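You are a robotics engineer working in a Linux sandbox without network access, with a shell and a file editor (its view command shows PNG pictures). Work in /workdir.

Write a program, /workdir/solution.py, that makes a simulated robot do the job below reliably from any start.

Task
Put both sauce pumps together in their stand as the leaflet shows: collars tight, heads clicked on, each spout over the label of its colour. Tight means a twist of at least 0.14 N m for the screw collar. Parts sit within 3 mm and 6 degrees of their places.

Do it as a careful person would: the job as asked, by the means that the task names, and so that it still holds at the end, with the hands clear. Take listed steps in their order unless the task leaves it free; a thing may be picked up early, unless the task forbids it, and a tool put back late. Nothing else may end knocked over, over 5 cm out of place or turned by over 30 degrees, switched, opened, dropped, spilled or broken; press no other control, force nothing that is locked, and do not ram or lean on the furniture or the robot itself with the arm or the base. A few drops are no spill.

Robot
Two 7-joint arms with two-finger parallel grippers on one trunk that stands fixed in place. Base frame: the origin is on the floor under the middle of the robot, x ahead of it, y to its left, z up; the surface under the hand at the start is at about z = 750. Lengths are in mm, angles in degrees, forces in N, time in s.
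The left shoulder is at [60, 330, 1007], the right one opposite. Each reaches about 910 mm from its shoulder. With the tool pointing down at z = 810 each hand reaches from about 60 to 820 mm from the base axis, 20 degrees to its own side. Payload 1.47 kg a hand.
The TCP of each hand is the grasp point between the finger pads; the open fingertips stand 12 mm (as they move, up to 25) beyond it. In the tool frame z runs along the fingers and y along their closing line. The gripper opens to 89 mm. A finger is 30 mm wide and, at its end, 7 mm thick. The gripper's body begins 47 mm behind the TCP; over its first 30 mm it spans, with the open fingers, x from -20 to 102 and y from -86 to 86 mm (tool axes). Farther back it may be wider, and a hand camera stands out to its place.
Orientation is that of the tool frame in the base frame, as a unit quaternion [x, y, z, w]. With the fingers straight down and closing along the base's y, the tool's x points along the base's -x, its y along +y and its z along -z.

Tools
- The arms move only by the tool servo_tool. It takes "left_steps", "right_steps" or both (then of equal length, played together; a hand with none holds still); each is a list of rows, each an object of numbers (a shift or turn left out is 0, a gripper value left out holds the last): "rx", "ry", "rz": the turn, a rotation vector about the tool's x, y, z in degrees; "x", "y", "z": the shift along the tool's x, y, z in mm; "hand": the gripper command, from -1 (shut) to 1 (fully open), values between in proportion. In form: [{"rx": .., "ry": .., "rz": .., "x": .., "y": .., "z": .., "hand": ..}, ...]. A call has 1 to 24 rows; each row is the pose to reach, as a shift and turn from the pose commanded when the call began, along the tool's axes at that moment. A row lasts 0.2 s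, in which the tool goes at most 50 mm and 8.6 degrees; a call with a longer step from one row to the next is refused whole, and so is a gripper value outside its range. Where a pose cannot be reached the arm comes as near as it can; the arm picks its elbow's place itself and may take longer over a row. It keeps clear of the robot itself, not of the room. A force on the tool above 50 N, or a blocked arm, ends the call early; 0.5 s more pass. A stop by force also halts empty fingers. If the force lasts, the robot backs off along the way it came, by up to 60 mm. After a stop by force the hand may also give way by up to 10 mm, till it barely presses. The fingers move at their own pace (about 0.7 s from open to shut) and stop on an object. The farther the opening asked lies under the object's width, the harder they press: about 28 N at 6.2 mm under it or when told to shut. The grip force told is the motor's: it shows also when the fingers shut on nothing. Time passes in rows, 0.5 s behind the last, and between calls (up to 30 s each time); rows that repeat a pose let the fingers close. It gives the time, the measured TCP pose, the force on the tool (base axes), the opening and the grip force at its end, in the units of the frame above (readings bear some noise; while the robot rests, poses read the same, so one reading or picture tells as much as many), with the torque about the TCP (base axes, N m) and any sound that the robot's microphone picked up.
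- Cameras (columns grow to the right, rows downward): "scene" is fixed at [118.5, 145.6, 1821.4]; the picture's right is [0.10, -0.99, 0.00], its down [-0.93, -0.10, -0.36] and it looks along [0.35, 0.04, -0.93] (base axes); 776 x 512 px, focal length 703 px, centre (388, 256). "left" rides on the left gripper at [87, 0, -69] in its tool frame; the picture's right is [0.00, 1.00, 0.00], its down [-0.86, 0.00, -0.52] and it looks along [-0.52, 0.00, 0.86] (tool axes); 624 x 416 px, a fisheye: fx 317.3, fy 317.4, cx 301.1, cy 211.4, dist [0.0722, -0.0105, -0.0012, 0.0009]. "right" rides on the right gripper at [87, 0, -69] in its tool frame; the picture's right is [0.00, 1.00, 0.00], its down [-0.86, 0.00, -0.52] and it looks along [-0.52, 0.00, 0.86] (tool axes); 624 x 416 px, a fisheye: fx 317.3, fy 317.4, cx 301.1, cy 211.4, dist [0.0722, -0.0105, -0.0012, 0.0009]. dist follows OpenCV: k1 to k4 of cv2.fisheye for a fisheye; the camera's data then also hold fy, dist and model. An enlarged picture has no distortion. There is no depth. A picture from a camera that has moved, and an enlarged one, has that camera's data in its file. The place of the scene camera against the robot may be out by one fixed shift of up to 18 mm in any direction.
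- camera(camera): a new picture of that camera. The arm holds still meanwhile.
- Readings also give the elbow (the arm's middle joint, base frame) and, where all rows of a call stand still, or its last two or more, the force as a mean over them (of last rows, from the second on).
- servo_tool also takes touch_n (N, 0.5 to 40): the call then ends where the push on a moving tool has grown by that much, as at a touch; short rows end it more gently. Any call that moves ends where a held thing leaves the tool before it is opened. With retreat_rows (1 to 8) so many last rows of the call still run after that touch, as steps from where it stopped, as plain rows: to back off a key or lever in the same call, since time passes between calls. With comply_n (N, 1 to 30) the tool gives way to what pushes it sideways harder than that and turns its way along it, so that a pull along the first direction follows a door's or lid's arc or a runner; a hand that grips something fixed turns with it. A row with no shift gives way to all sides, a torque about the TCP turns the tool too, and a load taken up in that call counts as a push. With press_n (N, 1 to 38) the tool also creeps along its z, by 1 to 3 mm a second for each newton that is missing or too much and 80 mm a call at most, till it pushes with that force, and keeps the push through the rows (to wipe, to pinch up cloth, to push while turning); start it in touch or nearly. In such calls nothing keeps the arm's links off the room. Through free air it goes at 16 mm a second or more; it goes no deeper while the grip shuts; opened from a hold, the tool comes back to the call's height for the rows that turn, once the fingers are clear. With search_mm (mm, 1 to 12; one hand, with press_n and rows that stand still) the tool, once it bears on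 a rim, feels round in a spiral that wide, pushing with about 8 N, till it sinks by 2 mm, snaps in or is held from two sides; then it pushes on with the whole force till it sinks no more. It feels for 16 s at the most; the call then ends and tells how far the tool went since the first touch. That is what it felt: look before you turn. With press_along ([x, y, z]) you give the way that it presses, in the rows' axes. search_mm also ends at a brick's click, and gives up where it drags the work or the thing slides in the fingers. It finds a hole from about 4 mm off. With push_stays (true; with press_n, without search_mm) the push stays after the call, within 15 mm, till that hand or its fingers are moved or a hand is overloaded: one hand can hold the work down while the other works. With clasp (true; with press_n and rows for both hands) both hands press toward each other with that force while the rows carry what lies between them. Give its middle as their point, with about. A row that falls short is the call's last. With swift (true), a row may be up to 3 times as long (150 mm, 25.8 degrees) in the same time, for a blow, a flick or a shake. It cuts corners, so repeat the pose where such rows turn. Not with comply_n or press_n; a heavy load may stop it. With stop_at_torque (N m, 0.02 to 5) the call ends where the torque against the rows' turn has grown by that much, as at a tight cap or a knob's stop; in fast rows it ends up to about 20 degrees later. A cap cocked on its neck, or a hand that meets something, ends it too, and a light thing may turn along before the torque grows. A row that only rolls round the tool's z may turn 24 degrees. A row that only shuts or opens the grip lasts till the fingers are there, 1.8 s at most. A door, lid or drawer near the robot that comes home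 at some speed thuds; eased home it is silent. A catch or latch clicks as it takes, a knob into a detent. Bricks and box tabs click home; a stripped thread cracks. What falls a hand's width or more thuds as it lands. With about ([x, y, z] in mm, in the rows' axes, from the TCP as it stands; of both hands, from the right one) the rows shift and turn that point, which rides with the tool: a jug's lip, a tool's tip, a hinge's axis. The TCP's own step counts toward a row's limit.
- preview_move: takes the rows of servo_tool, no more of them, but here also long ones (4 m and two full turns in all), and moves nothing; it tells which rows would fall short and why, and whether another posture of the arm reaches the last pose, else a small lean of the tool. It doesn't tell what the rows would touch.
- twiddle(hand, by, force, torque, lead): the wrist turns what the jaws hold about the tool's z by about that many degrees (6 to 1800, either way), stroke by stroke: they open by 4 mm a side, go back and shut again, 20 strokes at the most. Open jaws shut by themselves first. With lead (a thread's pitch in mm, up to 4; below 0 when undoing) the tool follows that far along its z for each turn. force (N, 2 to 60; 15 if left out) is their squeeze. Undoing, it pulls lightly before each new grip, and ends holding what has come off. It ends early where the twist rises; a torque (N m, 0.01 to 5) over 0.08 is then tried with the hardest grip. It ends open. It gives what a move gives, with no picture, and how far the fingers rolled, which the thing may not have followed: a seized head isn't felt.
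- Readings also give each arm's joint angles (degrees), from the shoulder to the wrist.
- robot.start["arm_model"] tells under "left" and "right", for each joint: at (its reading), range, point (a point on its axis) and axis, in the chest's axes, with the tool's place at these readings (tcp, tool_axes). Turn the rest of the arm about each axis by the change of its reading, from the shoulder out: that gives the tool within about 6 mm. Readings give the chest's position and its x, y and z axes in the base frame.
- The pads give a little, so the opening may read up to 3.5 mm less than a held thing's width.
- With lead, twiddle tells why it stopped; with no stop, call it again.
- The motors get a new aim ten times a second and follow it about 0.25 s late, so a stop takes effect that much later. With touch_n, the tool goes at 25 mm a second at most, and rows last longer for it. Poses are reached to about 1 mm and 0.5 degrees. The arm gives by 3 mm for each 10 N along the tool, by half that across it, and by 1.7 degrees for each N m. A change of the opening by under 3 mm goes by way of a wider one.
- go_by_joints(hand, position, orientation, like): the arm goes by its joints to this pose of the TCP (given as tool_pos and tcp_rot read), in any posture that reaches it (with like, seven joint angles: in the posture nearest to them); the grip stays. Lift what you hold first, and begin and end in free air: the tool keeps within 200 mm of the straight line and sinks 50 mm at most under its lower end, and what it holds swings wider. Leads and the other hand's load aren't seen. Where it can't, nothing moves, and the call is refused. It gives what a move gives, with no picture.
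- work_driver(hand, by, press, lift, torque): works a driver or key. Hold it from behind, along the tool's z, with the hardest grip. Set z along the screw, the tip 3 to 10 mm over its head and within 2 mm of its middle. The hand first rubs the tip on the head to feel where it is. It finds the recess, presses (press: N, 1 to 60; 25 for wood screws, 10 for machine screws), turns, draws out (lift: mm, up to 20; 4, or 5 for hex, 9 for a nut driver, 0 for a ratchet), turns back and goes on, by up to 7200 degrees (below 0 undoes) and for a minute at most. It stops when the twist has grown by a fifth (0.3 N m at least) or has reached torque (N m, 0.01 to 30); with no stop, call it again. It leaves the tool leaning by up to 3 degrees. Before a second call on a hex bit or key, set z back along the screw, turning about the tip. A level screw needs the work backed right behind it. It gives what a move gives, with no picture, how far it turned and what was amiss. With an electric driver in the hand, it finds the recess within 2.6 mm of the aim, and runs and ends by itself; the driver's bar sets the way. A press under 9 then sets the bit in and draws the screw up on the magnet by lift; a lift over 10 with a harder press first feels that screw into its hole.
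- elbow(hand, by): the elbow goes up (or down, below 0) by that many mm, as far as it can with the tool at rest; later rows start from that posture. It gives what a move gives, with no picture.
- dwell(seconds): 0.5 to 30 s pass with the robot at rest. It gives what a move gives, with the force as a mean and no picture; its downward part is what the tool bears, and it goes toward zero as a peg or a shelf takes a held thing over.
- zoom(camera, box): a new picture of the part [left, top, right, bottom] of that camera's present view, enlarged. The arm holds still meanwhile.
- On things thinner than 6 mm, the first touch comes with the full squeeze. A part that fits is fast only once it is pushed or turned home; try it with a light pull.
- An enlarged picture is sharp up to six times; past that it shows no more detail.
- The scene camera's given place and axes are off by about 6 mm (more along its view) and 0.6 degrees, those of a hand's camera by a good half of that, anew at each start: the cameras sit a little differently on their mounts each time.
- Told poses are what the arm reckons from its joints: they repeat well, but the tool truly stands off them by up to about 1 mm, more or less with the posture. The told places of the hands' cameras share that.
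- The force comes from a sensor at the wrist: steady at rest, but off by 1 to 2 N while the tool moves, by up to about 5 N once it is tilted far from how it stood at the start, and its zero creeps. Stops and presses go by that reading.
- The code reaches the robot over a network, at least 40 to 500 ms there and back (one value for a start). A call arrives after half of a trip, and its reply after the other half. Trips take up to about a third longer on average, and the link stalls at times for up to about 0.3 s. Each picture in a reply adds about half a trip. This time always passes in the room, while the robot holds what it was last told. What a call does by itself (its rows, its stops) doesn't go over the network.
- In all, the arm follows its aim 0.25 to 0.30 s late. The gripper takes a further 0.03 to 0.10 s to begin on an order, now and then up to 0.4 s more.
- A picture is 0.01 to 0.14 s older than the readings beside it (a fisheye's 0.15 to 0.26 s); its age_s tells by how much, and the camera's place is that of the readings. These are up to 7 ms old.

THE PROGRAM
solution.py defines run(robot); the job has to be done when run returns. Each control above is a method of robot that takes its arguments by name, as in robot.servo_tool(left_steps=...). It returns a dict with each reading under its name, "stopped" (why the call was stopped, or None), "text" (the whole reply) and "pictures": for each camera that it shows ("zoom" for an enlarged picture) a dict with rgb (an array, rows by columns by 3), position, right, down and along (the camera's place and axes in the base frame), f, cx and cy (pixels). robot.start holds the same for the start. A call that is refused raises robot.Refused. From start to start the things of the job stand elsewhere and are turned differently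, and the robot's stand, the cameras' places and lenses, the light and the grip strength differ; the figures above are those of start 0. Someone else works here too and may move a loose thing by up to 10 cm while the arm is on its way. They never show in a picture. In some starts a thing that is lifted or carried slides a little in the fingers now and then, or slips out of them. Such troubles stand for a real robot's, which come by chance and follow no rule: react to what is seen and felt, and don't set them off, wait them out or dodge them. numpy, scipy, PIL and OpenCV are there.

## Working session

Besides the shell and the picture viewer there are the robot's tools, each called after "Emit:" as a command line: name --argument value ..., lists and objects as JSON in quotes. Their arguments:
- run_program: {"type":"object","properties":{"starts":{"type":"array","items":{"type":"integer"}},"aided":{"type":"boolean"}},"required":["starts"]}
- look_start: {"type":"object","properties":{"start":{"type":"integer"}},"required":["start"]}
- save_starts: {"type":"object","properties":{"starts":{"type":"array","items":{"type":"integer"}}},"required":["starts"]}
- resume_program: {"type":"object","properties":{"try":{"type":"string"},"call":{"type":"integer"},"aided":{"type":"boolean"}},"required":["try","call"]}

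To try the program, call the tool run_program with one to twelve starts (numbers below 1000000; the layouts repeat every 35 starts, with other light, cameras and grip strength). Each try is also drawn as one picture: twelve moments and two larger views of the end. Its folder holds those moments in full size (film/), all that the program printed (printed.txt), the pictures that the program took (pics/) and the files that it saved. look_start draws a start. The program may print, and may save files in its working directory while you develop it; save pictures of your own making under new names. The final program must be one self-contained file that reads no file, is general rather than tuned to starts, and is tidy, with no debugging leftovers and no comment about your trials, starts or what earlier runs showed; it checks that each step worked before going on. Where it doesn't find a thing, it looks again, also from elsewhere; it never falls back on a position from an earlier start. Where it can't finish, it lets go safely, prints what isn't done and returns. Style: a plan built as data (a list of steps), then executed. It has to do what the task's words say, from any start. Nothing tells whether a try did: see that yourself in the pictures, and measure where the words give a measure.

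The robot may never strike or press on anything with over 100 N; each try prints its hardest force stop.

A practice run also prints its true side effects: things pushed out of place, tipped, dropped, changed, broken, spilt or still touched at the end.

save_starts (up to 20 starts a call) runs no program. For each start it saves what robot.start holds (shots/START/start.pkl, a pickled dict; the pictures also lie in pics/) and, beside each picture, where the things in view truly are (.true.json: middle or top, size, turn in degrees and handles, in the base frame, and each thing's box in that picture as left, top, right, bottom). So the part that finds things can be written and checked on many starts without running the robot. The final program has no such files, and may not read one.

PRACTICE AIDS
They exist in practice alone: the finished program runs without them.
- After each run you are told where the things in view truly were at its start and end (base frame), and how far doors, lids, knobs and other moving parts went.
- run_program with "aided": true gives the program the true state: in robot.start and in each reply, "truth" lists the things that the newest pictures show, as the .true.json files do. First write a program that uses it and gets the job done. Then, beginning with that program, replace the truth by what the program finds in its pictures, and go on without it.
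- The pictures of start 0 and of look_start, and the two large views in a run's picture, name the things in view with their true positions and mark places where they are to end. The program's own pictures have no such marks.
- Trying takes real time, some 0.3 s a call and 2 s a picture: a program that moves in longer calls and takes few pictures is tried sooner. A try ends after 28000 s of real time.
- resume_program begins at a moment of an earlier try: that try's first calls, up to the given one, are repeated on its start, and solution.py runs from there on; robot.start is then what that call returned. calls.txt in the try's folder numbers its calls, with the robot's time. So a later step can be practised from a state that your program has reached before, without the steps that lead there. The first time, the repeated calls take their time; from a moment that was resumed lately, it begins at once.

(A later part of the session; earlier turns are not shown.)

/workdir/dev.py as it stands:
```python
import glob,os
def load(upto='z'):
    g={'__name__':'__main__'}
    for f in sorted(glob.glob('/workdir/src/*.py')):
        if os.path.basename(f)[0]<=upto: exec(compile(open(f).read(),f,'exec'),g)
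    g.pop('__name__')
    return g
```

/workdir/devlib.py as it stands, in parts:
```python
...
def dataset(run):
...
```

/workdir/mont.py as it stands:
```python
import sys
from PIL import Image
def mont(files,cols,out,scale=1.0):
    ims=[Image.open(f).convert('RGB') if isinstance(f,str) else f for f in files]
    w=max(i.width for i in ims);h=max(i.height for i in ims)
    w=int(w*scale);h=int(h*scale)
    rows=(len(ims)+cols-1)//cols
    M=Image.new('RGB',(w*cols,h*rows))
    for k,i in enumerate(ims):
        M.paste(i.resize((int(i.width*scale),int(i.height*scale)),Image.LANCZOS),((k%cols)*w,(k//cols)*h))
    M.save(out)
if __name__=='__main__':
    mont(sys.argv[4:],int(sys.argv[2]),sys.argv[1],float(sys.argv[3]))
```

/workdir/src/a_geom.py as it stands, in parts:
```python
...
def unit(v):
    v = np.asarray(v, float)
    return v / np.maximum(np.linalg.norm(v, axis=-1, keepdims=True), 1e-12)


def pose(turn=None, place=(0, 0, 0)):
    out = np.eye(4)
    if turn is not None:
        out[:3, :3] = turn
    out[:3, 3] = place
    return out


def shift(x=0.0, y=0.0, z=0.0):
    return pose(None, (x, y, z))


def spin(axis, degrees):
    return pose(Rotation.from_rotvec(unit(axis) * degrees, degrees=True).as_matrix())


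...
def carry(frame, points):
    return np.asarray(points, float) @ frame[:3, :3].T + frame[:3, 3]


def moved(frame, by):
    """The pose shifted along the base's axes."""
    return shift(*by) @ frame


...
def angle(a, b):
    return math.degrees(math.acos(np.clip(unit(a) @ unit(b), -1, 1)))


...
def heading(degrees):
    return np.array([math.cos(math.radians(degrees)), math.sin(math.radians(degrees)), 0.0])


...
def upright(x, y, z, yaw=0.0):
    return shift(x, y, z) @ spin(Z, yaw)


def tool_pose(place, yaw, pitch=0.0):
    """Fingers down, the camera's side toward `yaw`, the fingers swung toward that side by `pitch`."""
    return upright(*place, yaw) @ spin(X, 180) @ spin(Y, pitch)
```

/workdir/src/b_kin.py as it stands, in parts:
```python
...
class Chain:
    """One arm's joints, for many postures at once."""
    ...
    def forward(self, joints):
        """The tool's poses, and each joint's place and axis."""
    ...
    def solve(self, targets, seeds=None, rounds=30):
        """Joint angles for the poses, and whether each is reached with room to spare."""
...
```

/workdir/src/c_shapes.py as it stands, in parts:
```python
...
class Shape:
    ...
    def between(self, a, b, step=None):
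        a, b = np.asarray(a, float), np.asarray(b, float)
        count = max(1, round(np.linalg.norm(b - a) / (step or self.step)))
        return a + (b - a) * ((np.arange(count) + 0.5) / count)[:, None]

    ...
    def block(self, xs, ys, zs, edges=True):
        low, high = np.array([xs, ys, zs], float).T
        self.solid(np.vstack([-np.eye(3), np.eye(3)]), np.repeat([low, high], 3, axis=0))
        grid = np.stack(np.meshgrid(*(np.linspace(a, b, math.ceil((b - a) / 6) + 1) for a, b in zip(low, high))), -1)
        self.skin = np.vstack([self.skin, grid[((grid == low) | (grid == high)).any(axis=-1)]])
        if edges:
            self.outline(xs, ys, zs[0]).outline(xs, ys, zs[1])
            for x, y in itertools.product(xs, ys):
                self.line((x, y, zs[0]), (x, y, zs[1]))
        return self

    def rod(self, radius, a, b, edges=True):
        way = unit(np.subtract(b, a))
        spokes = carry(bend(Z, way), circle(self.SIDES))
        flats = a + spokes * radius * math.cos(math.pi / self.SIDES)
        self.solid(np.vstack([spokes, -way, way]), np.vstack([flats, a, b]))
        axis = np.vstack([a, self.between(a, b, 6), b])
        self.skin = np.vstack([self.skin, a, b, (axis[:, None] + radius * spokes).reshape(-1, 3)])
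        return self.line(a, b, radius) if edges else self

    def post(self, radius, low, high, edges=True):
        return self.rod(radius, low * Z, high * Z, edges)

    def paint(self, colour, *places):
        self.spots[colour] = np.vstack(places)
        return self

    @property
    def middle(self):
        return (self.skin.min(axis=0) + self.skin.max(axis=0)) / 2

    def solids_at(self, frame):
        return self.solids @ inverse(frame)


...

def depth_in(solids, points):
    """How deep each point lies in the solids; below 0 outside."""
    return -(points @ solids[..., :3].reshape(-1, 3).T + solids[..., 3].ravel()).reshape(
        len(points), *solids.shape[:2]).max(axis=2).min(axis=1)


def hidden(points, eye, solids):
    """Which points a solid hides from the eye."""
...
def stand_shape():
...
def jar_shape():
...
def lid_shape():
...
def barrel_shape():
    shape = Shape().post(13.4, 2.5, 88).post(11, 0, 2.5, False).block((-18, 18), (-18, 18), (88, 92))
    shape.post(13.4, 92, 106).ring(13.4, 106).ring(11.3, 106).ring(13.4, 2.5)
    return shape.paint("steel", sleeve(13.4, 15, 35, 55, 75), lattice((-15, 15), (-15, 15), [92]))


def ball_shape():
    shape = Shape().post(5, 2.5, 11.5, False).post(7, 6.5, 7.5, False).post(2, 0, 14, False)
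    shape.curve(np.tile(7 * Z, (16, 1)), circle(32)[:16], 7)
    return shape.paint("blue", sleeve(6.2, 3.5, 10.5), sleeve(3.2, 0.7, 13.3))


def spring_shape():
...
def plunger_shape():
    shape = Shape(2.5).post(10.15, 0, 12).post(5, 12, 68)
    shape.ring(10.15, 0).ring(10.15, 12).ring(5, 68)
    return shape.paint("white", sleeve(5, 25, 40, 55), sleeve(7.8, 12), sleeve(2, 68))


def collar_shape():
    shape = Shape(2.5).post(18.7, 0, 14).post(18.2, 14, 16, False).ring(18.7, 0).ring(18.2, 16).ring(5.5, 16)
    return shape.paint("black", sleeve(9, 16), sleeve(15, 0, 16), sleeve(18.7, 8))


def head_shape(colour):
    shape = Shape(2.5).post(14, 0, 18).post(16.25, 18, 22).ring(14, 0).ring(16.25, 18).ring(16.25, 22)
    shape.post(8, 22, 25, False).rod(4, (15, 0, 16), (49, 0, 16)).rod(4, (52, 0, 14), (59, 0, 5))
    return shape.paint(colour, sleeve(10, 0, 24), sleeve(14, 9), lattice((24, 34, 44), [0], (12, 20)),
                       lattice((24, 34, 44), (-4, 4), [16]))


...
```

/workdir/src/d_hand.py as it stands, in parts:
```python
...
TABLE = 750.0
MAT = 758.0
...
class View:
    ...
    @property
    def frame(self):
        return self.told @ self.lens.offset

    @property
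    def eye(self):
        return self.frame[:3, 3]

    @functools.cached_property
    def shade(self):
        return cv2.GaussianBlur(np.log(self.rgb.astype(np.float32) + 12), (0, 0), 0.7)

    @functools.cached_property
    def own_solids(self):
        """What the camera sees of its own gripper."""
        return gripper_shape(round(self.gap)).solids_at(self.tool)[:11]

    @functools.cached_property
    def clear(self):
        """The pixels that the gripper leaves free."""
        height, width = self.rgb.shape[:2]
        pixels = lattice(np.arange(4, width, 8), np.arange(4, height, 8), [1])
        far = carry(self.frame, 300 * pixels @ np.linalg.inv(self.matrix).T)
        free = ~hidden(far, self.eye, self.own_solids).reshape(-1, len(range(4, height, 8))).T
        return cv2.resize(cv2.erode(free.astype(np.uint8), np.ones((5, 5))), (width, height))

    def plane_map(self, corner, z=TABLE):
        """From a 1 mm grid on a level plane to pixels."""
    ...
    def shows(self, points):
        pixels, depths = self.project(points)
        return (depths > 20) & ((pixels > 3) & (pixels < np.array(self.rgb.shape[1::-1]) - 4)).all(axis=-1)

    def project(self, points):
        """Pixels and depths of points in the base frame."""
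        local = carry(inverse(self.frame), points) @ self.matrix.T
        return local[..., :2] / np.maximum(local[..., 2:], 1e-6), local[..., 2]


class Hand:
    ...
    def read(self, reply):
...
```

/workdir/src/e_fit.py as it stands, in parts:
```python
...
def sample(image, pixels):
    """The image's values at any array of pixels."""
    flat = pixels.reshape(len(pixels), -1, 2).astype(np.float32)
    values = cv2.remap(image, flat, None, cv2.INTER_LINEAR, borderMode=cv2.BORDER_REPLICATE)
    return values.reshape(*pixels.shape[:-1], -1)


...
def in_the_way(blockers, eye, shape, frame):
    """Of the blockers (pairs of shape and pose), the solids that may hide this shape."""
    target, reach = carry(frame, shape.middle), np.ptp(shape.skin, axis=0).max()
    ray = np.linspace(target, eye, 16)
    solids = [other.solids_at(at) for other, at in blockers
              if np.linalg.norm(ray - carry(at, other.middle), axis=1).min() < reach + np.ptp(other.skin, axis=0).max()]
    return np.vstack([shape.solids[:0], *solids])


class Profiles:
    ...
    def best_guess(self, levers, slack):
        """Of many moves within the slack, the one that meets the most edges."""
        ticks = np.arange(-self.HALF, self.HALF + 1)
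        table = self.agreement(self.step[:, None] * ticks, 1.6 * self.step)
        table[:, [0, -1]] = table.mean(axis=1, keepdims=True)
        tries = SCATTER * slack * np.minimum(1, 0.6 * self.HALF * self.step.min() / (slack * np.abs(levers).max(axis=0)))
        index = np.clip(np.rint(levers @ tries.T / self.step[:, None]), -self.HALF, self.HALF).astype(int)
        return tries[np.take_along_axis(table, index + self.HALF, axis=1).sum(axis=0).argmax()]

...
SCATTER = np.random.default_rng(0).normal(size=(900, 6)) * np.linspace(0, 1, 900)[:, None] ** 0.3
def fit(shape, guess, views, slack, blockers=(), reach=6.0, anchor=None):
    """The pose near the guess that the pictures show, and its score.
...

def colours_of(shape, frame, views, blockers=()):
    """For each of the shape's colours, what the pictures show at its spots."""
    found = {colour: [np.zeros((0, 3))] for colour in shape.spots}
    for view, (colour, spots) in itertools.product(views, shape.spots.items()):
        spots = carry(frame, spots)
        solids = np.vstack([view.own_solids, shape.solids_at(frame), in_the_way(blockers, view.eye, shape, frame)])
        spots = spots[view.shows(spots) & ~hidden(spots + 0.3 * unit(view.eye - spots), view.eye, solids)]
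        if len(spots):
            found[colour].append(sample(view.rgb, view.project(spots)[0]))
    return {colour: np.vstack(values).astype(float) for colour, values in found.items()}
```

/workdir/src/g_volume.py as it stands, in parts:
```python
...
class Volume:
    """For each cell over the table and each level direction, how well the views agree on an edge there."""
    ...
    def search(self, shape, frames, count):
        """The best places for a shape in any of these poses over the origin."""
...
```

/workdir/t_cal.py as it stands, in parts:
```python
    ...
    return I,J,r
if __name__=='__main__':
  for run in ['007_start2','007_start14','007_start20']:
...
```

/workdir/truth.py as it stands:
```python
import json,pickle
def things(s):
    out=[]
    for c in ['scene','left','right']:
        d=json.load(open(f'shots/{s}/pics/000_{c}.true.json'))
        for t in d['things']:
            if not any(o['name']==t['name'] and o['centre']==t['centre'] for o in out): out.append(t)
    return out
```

```bash
cd /workdir && python3 - <<'EOF'
s=open('src/e_fit.py').read()
s=s.replace('''        tries = SCATTER * slack * np.minimum(1, 0.6 * self.HALF * self.step.min() / (slack * np.abs(levers).max(axis=0)))
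''','''        tries = SCATTER * np.minimum(slack, 0.6 * self.HALF * self.step.min() / (np.abs(levers).max(axis=0) + 1e-9))
''')
s=s[:s.index('def colours_of(')]+'''COLOURS = {
    "red": lambda r, g, b: r > 1.6 * np.maximum(g, b),
    "green": lambda r, g, b: g > 1.3 * np.maximum(r, b),
    "blue": lambda r, g, b: (b > 1.35 * r) & (b > 1.1 * g),
    "white": lambda r, g, b: (g > 90) & (np.abs(r - b) < 0.16 * g),
    "black": lambda r, g, b: (g < 115) & (np.abs(r - g) < 0.25 * g + 5),
    "steel": lambda r, g, b: np.abs(r - g) < 0.25 * g + 5,
}


def colour_share(shape, frame, views, blockers=()):
    """The share of the shape's spots that show their colour."""
    right = []
    for view, (colour, spots) in itertools.product(views, shape.spots.items()):
        spots = carry(frame, spots)
        solids = np.vstack([view.own_solids, shape.solids_at(frame), in_the_way(blockers, view.eye, shape, frame)])
        spots = spots[view.shows(spots) & ~hidden(spots + 0.3 * unit(view.eye - spots), view.eye, solids)]
        if len(spots):
            right.extend(COLOURS[colour](*sample(view.rgb, view.project(spots)[0]).reshape(-1, 3).T.astype(float)))
    return np.mean(right) if right else 0.5
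'''
s=s.replace('''    """Of the blockers (pairs of shape and pose), the solids that may hide this shape."""
    target, reach = carry(frame, shape.middle), np.ptp(shape.skin, axis=0).max()
    ray = np.linspace(target, eye, 16)
    solids = [other.solids_at(at) for other, at in blockers
              if np.linalg.norm(ray - carry(at, other.middle), axis=1).min() < reach + np.ptp(other.skin, axis=0).max()]
''','''    """The solids of those other parts that may hide this shape."""
    ray = np.linspace(carry(frame, shape.middle), eye, 24)
    solids = [part.shape.solids_at(part.frame) for part in blockers
              if np.linalg.norm(ray - part.middle, axis=1).min() < shape.radius + part.shape.radius]
''')
open('src/e_fit.py','w').write(s)
s=open('src/c_shapes.py').read()
s=s.replace('''    @property
    def middle(self):
        return (self.skin.min(axis=0) + self.skin.max(axis=0)) / 2
''','''    @functools.cached_property
    def middle(self):
        return (self.skin.min(axis=0) + self.skin.max(axis=0)) / 2

    @functools.cached_property
    def radius(self):
        return np.linalg.norm(self.skin - self.middle, axis=1).max()

    @functools.cached_property
    def corners(self):
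        return self.skin[spatial.ConvexHull(self.skin).vertices]
''')
s=s.replace('''def depth_in(solids, points):
    """How deep each point lies in the solids; below 0 outside."""
    return -(points @ solids[..., :3].reshape(-1, 3).T + solids[..., 3].ravel()).reshape(
        len(points), *solids.shape[:2]).max(axis=2).min(axis=1)


''','')
s=s.replace("math.ceil((b - a) / 6) + 1","math.ceil((b - a) / 5) + 1").replace("self.between(a, b, 6)","self.between(a, b, 5)")
open('src/c_shapes.py','w').write(s)
EOF
cat > src/h_find.py <<'EOF'


# ---------------------------------------------------------------- the kinds of parts

def turns(axis, *degrees):
    return [spin(axis, value) for value in degrees]


ALL_ROUND = tuple(range(0, 360, 15))


@dataclass(eq=False)
class Hold:
    """A place to grip: the fingers close across the frame's z axis, at its origin."""

    frame: np.ndarray
    width: float
    depths: tuple  # how far the fingertips may reach past that place, the best first
    sides: tuple = ALL_ROUND  # the directions that the camera's side may face
    cost: float = 0.0


@dataclass(eq=False)
class Kind:
    name: str
    shape: Shape
    period: float  # the turn about its axis after which it fits as before
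    clear: float  # the score from which a fit is believed
    holds: list
    likely: list  # groups of ways in which it may rest
    unlikely: list
    halfway: list = field(default_factory=list)  # ways to lay it down on the way from upside down to upright
    twins: list = field(default_factory=list)  # moves after which it looks nearly the same
    reversals: list = field(default_factory=list)  # turns about its middle that change nothing for the job
    count: int = 2

    @functools.cached_property
    def symmetries(self):
        flips = [shift(*self.shape.middle) @ turn @ shift(*-self.shape.middle) for turn in self.reversals]
        return np.array([turn @ flip for turn in turns(Z, *np.arange(0, 360, self.period)) for flip in LEVEL + flips])

    def resting(self, turn):
        """Its pose in this turn, with its middle over the origin and its lowest point on it."""
        frame = turn @ shift(*-self.shape.middle)
        return moved(frame, -carry(frame, self.shape.corners)[:, 2].min() * Z)

    def guesses(self, rests):
        """Its poses on the table in these ways of resting, all round."""
        frames = []
        for frame in map(self.resting, rests):
            step = max(3.0, 290 / np.linalg.norm(carry(frame, self.shape.corners)[:, :2], axis=1).max())
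            period = self.period if abs(frame[2, 2]) > 0.999 else 360
            frames += [upright(0, 0, (TABLE + MAT) / 2, yaw) @ frame for yaw in np.arange(0, period, step)]
        return frames


LEVEL, OVERTURNED = [np.eye(4)], turns(X, 180)
LEANING = [turns(Y, 15, 30), turns(Y, 45, 60, 75), turns(Y, 105, 120)]
ACROSS = (90, 270)
KINDS = {kind.name: kind for kind in (
    Kind("stand", stand_shape(), 180, 0.3, [], [LEVEL], [], twins=turns(Z, 180), count=1),
    Kind("jar", jar_shape(), 180, 0.2,
         [Hold(shift(z=76), 52, (9,), ACROSS), Hold(shift(z=14), 52, (9,), ACROSS, 0.5),
          *(Hold(shift(0, y, 60), 52, (9,), ACROSS, 0.5) for y in (-32, 32)),
          *(Hold(shift(0, y, 80), 2.5, (5, 2), (0, 180), 3) for y in (-44.75, 44.75))],
         [LEVEL + turns(X, 7) + turns(Y, 11)], [turns(X, 90), turns(Y, 90), OVERTURNED], turns(X, 90, -90)),
    Kind("lid", lid_shape(), 180, 0.22,
         [Hold(shift(z=10), 54, (5, 2, 0), ACROSS), *(Hold(shift(0, y, 10), 54, (5, 2), ACROSS, 0.7) for y in (-30, 30))],
         [LEVEL + turns(X, 8) + turns(Y, 13)], [OVERTURNED, turns(X, 20, 35, 90), turns(Y, 25, 40)], turns(X, 90, -90)),
    Kind("barrel", barrel_shape(), 90, 0.23,
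         [Hold(shift(z=100), 26.8, (5.5, 2)), Hold(shift(z=62), 26.8, (8, 4), cost=0.5), Hold(shift(z=20), 26.8, (8,), cost=1)],
         [LEVEL, turns(Y, 87)], LEANING + [OVERTURNED], turns(Y, 87), turns(Z, 30, 30)),
    Kind("ball", ball_shape(), 15, 0.3, [Hold(shift(z=7), 14, (5, 3))], [LEVEL], [],
         reversals=turns(Y, -45, -30, -15, 15, 30, 45)),
    Kind("spring", spring_shape(), 15, 0.1,
         [Hold(shift(z=z), 18.6, (7, 4), cost=cost) for z, cost in ((54, 0), (44, 0.3), (8, 0), (18, 0.3))],
         [turns(Z, 0, 90, 180, 270), turns(Y, 90)], LEANING[:2], [], turns(Z, 120, 120) + [shift(z=7.3), shift(z=-7.3)],
         OVERTURNED),
    Kind("plunger", plunger_shape(), 15, 0.3,
         [Hold(shift(z=60), 10, (8, 4)), Hold(shift(z=45), 10, (7, 4, 2), cost=0.3), Hold(shift(z=6), 20.3, (4,), cost=1)],
         [LEVEL, turns(Y, 92)], LEANING + [OVERTURNED], turns(Y, 92)),
    Kind("collar", collar_shape(), 15, 0.27, [Hold(shift(z=9), 37.2, (5, 2))],
         [LEVEL + turns(Y, 17)], [OVERTURNED, turns(Y, 40, 65, 90)], turns(Y, 90)),
    *(Kind(f"{colour} head", head_shape(colour), 360, 0.25,
           [Hold(shift(z=20), 32.7, (10, 6)), Hold(shift(35, 0, 16) @ spin(Y, 90), 8, (4, 2), cost=2)],
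           [LEVEL, turns(X, -80, 80)], [OVERTURNED, turns(X, -40, 40)], turns(X, -80, 80), count=1)
      for colour in ("red", "green")))}


# ---------------------------------------------------------------- finding them

@dataclass(eq=False)
class Part:
    kind: Kind
    frame: np.ndarray
    belief: float = 1.0  # from 1 up it is taken as seen

    @property
    def shape(self):
        return self.kind.shape

    @property
    def middle(self):
        return carry(self.frame, self.shape.middle)

    @property
    def skin(self):
        return carry(self.frame, self.shape.skin)

    @property
    def corners(self):
        return carry(self.frame, self.shape.corners)

    @property
    def tilt(self):
        return min(angle((self.frame @ turn)[:3, 2], Z) for turn in LEVEL + self.kind.reversals)

    def overlaps(self, other):
        if np.linalg.norm(self.middle - other.middle) > self.shape.radius + other.shape.radius:
            return False
        small, large = sorted((self.skin, other.skin), key=len)
        return np.mean(spatial.KDTree(large).query(small)[0] < 4) > 0.4


def views_of(place, views):
    """The nearest views that show a place."""
    showing = [view for view in views if view.shows(place) and not hidden(place[None], view.eye, view.own_solids)[0]]
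    return sorted(showing, key=lambda view: np.linalg.norm(view.eye - place))[:5]


def examine(kind, guess, views, slack, blockers=(), reach=6.0, anchor=None):
    """The part that the views show near a guess."""
    try:
        frame, score = fit(kind.shape, guess, views, slack, blockers, reach, anchor)
    except Trouble:
        return Part(kind, guess, 0.0)
    return Part(kind, frame, score / kind.clear * min(1, colour_share(kind.shape, frame, views, blockers) / 0.55))


def identify(kind, guess, views, blockers=()):
    """As `examine`, from a rough guess, and with the look-alike poses tried too."""
    slack = (2, 2, 4, 5, 5, 5)
    best = examine(kind, guess, views, slack, blockers)
    for twin in kind.twins:
        guess = (best.frame if best.belief > 1.2 else guess) @ twin
        best = max(best, examine(kind, guess, views, slack, blockers), key=lambda part: part.belief)
    return best


def detect(volume, views, wanted, known):
    """Find as many of each kind as `wanted` says, beside the known parts."""
    found, wanted = [], dict(wanted)
    for ways in ("likely", "unlikely"):
        candidates = []
        for kind in (kind for kind in wanted if wanted[kind] > 0):
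            for rests in getattr(kind, ways):
                guesses = [Part(kind, frame) for frame in volume.search(kind.shape, kind.guesses(rests), 16)]
                guesses = [(guess, views_of(guess.middle, views)) for guess in guesses
                           if not any(guess.overlaps(part) for part in known + found)]
                guesses = [(guess, near) for guess, near in guesses if len(near) > 1 and max(
                    colour_share(kind.shape, guess.frame @ twin, near) for twin in LEVEL + kind.twins[:1]) > 0.25]
                candidates += [identify(kind, guess.frame, near, known + found) for guess, near in guesses[:wanted[kind] + 2]]
        for part in sorted(candidates, key=lambda part: -part.belief):
            on_table = TABLE - 5 < part.corners[:, 2].min()
            if part.belief >= 1 and on_table and wanted[part.kind] > 0 and not any(map(part.overlaps, known + found)):
                found.append(part)
                wanted[part.kind] -= 1
    return found
EOF
cat > t_det.py <<'EOF'
from devlib import *
def report(found,T):
    out=[]; used=set()
    for p in found:
        c=[t for t in T if t['name']==p.kind.name]
        t=min(c,key=lambda t:np.linalg.norm(p.middle[:2]-t['centre'][:2])) if c else None
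        d=np.linalg.norm(p.middle-t['centre']) if t else -1
        if t is None: out.append(f'{p.kind.name}:{p.belief:.1f}?t{p.tilt:.0f}')
        elif d>6 or abs(p.tilt-min(t['tilt'],180-t['tilt'] if p.kind.reversals else 999))>4 and p.kind.name!='ball': out.append(f'!!{p.kind.name}:{p.belief:.1f} d{d:.0f} at{p.middle.round()} tilt{p.tilt:.0f}/{t["tilt"]}')
        else: out.append(f'{p.kind.name[:3]}:{p.belief:.1f}'+(f'(t{p.tilt:.0f})' if p.tilt>25 and p.kind.name!='ball' else '')); 
        if d<=6: used.add(id(t))
    out+=[f'MISSED {t["name"]}{t["centre"]}t{t["tilt"]}' for t in T if id(t) not in used]
    return ' '.join(out)
if __name__=='__main__':
  for run in sys.argv[1:]:
    V,T,ALL=dataset(run); t0=time.time()
    E=np.array([v.eye[:2] for v in V]); vol=Volume(V,E.min(0)-[60,160],E.max(0)+220)
    found=detect(vol,V,{k:k.count for k in KINDS.values()},[])
    print(run,'%.0fs'%(time.time()-t0),len(found),report(found,T))
EOF
python3 t_det.py 015_start35 015_start55 007_start14 007_start2 007_start20
```

```text
015_start35 17s 17 bal:2.7 green head:2.7?t1 jar:2.3 lid:2.3 sta:2.3 lid:2.2 jar:2.2 red:2.1 bal:2.1 plu:2.0(t94) !!collar:1.9 d1 at[ 554. -125.  765.] tilt4/0 bar:1.9 plu:1.8 col:1.8 spr:1.8 spr:1.7 bar:1.3
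015_start55 19s 17 jar:2.8 bal:2.6 lid:2.6 red:2.6 green head:2.5?t1 bal:2.5 col:2.4 bar:2.4 bar:2.4 lid:2.4 plu:2.2 col:2.1 sta:2.1 spr:1.8 spr:1.8 plu:1.6 !!jar:1.1 d5 at[262. 708. 802.] tilt8/0
007_start14 24s 15 jar:2.2 bar:2.1 red:2.0 lid:2.0 plu:1.9 jar:1.9 green head:1.8?t1 bal:1.8 col:1.7 lid:1.6 plu:1.6 col:1.6 sta:1.5 spr:1.4 spr:1.4 MISSED ball[576.0, 112.0, 757.0]t0 MISSED barrel[605.0, 89.0, 785.0]t61
007_start2 32s 16 lid:2.5 lid:2.5 bal:2.4 sta:2.1 col:2.1 bal:2.0 red:2.0 green head:1.9?t3 plu:1.9(t95) plu:1.8 col:1.7 spr:1.4 bar:1.4 spr:1.3 jar:1.1 !!jar:2.4 d1 at[703. 464. 801.] tilt180/0 MISSED barrel[783.0, -350.0, 766.0]t87
calib True 5.22218918800354 [(array([-4.6 ,  1.46, -0.71]), array([-0.24,  0.71,  0.61])), (array([-4.49,  1.54,  0.73]), array([-0.21,  0.4 ,  0.6 ]))]
007_start20 52s 10 plu:1.7 sta:1.7 jar:1.6 jar:1.4 lid:1.4 red:1.2 col:1.2 green head:1.2?t2 spr:1.0 !!collar:1.6 d515 at[-12. 702. 773.] tilt91/0 MISSED lid[245.0, 900.0, 759.0]t0 MISSED barrel[639.0, 450.0, 803.0]t0 MISSED ball[542.0, 306.0, 765.0]t0 MISSED barrel[761.0, 236.0, 803.0]t0 MISSED ball[520.0, 396.0, 765.0]t0 MISSED spring[443.0, 255.0, 789.0]t0 MISSED plunger[708.0, 335.0, 792.0]t0 MISSED collar[488.0, 580.0, 758.0]t0
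```

```bash
cd /workdir
cat > t_reach.py <<'EOF'
from devlib import *
st=pickle.load(open('shots/0/start.pkl','rb'))
chest=pose(np.array(st["chest axes"],float).T,st["chest position"])
c=Chain(st['arm_model']['left'],chest); print(np.array(st['arm_model']['left']['range']).T, c.shoulder, c.points)
rng=np.random.default_rng(0)
T=np.array([tool_pose((*(c.shoulder[:2]+heading(rng.uniform(-40,40))[:2]*rng.uniform(550,950)),rng.uniform(770,1050)),rng.uniform(0,360),rng.uniform(-55,55)) for _ in range(2000)])
t0=time.time(); q,ok=c.solve(T); print(time.time()-t0,ok.mean())
for L in (200,230,260,290,320):
  for dz in (0,):
    d=np.linalg.norm(T[:,:3,3]-L*T[:,:3,2]-c.points[1]-dz*Z,axis=1); print(L,d[ok].max().round(),np.percentile(d[~ok],[1,10,20]).round(),(d[~ok]<d[ok].max()).mean().round(2))
for e in (34,28,24,20,15,10):
    j=np.array([[0,60,0,e,0,60,0.]]); f,p,a=c.forward(j); print(e,np.linalg.norm(p[0,5]-c.points[1]).round(1),end='; ')
EOF
python3 t_reach.py; grep -B1 go_by_joints runs/011_start2/calls.txt | head -24 | tr '\n' ' '
```

```text
[[-175. -116. -175.   -3. -175.  -95. -175.]
 [ 175.  118.  175.  181.  175.  178.  175.]] [  60.1  330.  1007. ] [[  60.1  330.  1007. ]
 [  60.1  330.  1007. ]
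 [   7.4  373.7 1291.9]
 [  53.5  351.7 1303.8]
 [ 366.6  195.5 1273.7]
 [ 366.6  195.5 1273.7]
 [ 434.2  160.7 1176.7]]
0.3638017177581787 0.368
200 734.0 [690. 734. 758.] 0.1
230 722.0 [708. 739. 762.] 0.04
260 721.0 [717. 743. 768.] 0.02
290 733.0 [710. 749. 775.] 0.05
320 751.0 [694. 755. 784.] 0.08
34 645.8; 28 648.2; 24 648.8; 20 648.6; 15 647.3; 10 644.8; 2 2.7 s servo_tool 3 5.9 s go_by_joints 4 7.2 s dwell 5 10.9 s go_by_joints 6 12.3 s dwell 7 15.8 s go_by_joints -- 17 32.5 s dwell 18 34.3 s go_by_joints -- 29 49.8 s zoom 30 52.2 s go_by_joints -- 41 69.8 s camera 42 71.2 s go_by_joints -- 52 87.6 s dwell 53 89.1 s go_by_joints -- 64 103.5 s zoom 65 106.7 s go_by_joints -- 75 122.1 s dwell 76 125.2 s go_by_joints 
```

```bash
cd /workdir && ls && wc -l src/* && cat build.py
```

```text
build.py
dev.py
devlib.py
exp
mont.py
ortho0.py
pics
runs
shots
showrec.py
solution.py
src
start0
t_cal.py
t_cloud.py
t_det.py
t_det0.py
t_dist.py
t_fit1.py
t_m2.py
t_meas.py
t_reach.py
t_spring.py
t_vol.py
truth.py
v
   91 src/a_geom.py
   75 src/b_kin.py
  207 src/c_shapes.py
  180 src/d_hand.py
  147 src/e_fit.py
   67 src/f_calib.py
  107 src/g_volume.py
  168 src/h_find.py
 1042 total
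import sys,glob,os
# usage: build.py [letters] [extra files...]  -> solution.py
args=sys.argv[1:]
upto=args[0] if args else 'z'
txt=''.join(open(f).read() for f in sorted(glob.glob('/workdir/src/*.py')) if os.path.basename(f)[0]<=upto)
for f in args[1:]: txt+='\n\n'+open(f).read()
open('/workdir/solution.py','w').write(txt)
compile(txt,'solution.py','exec'); print(len(txt.splitlines()),'lines')
```

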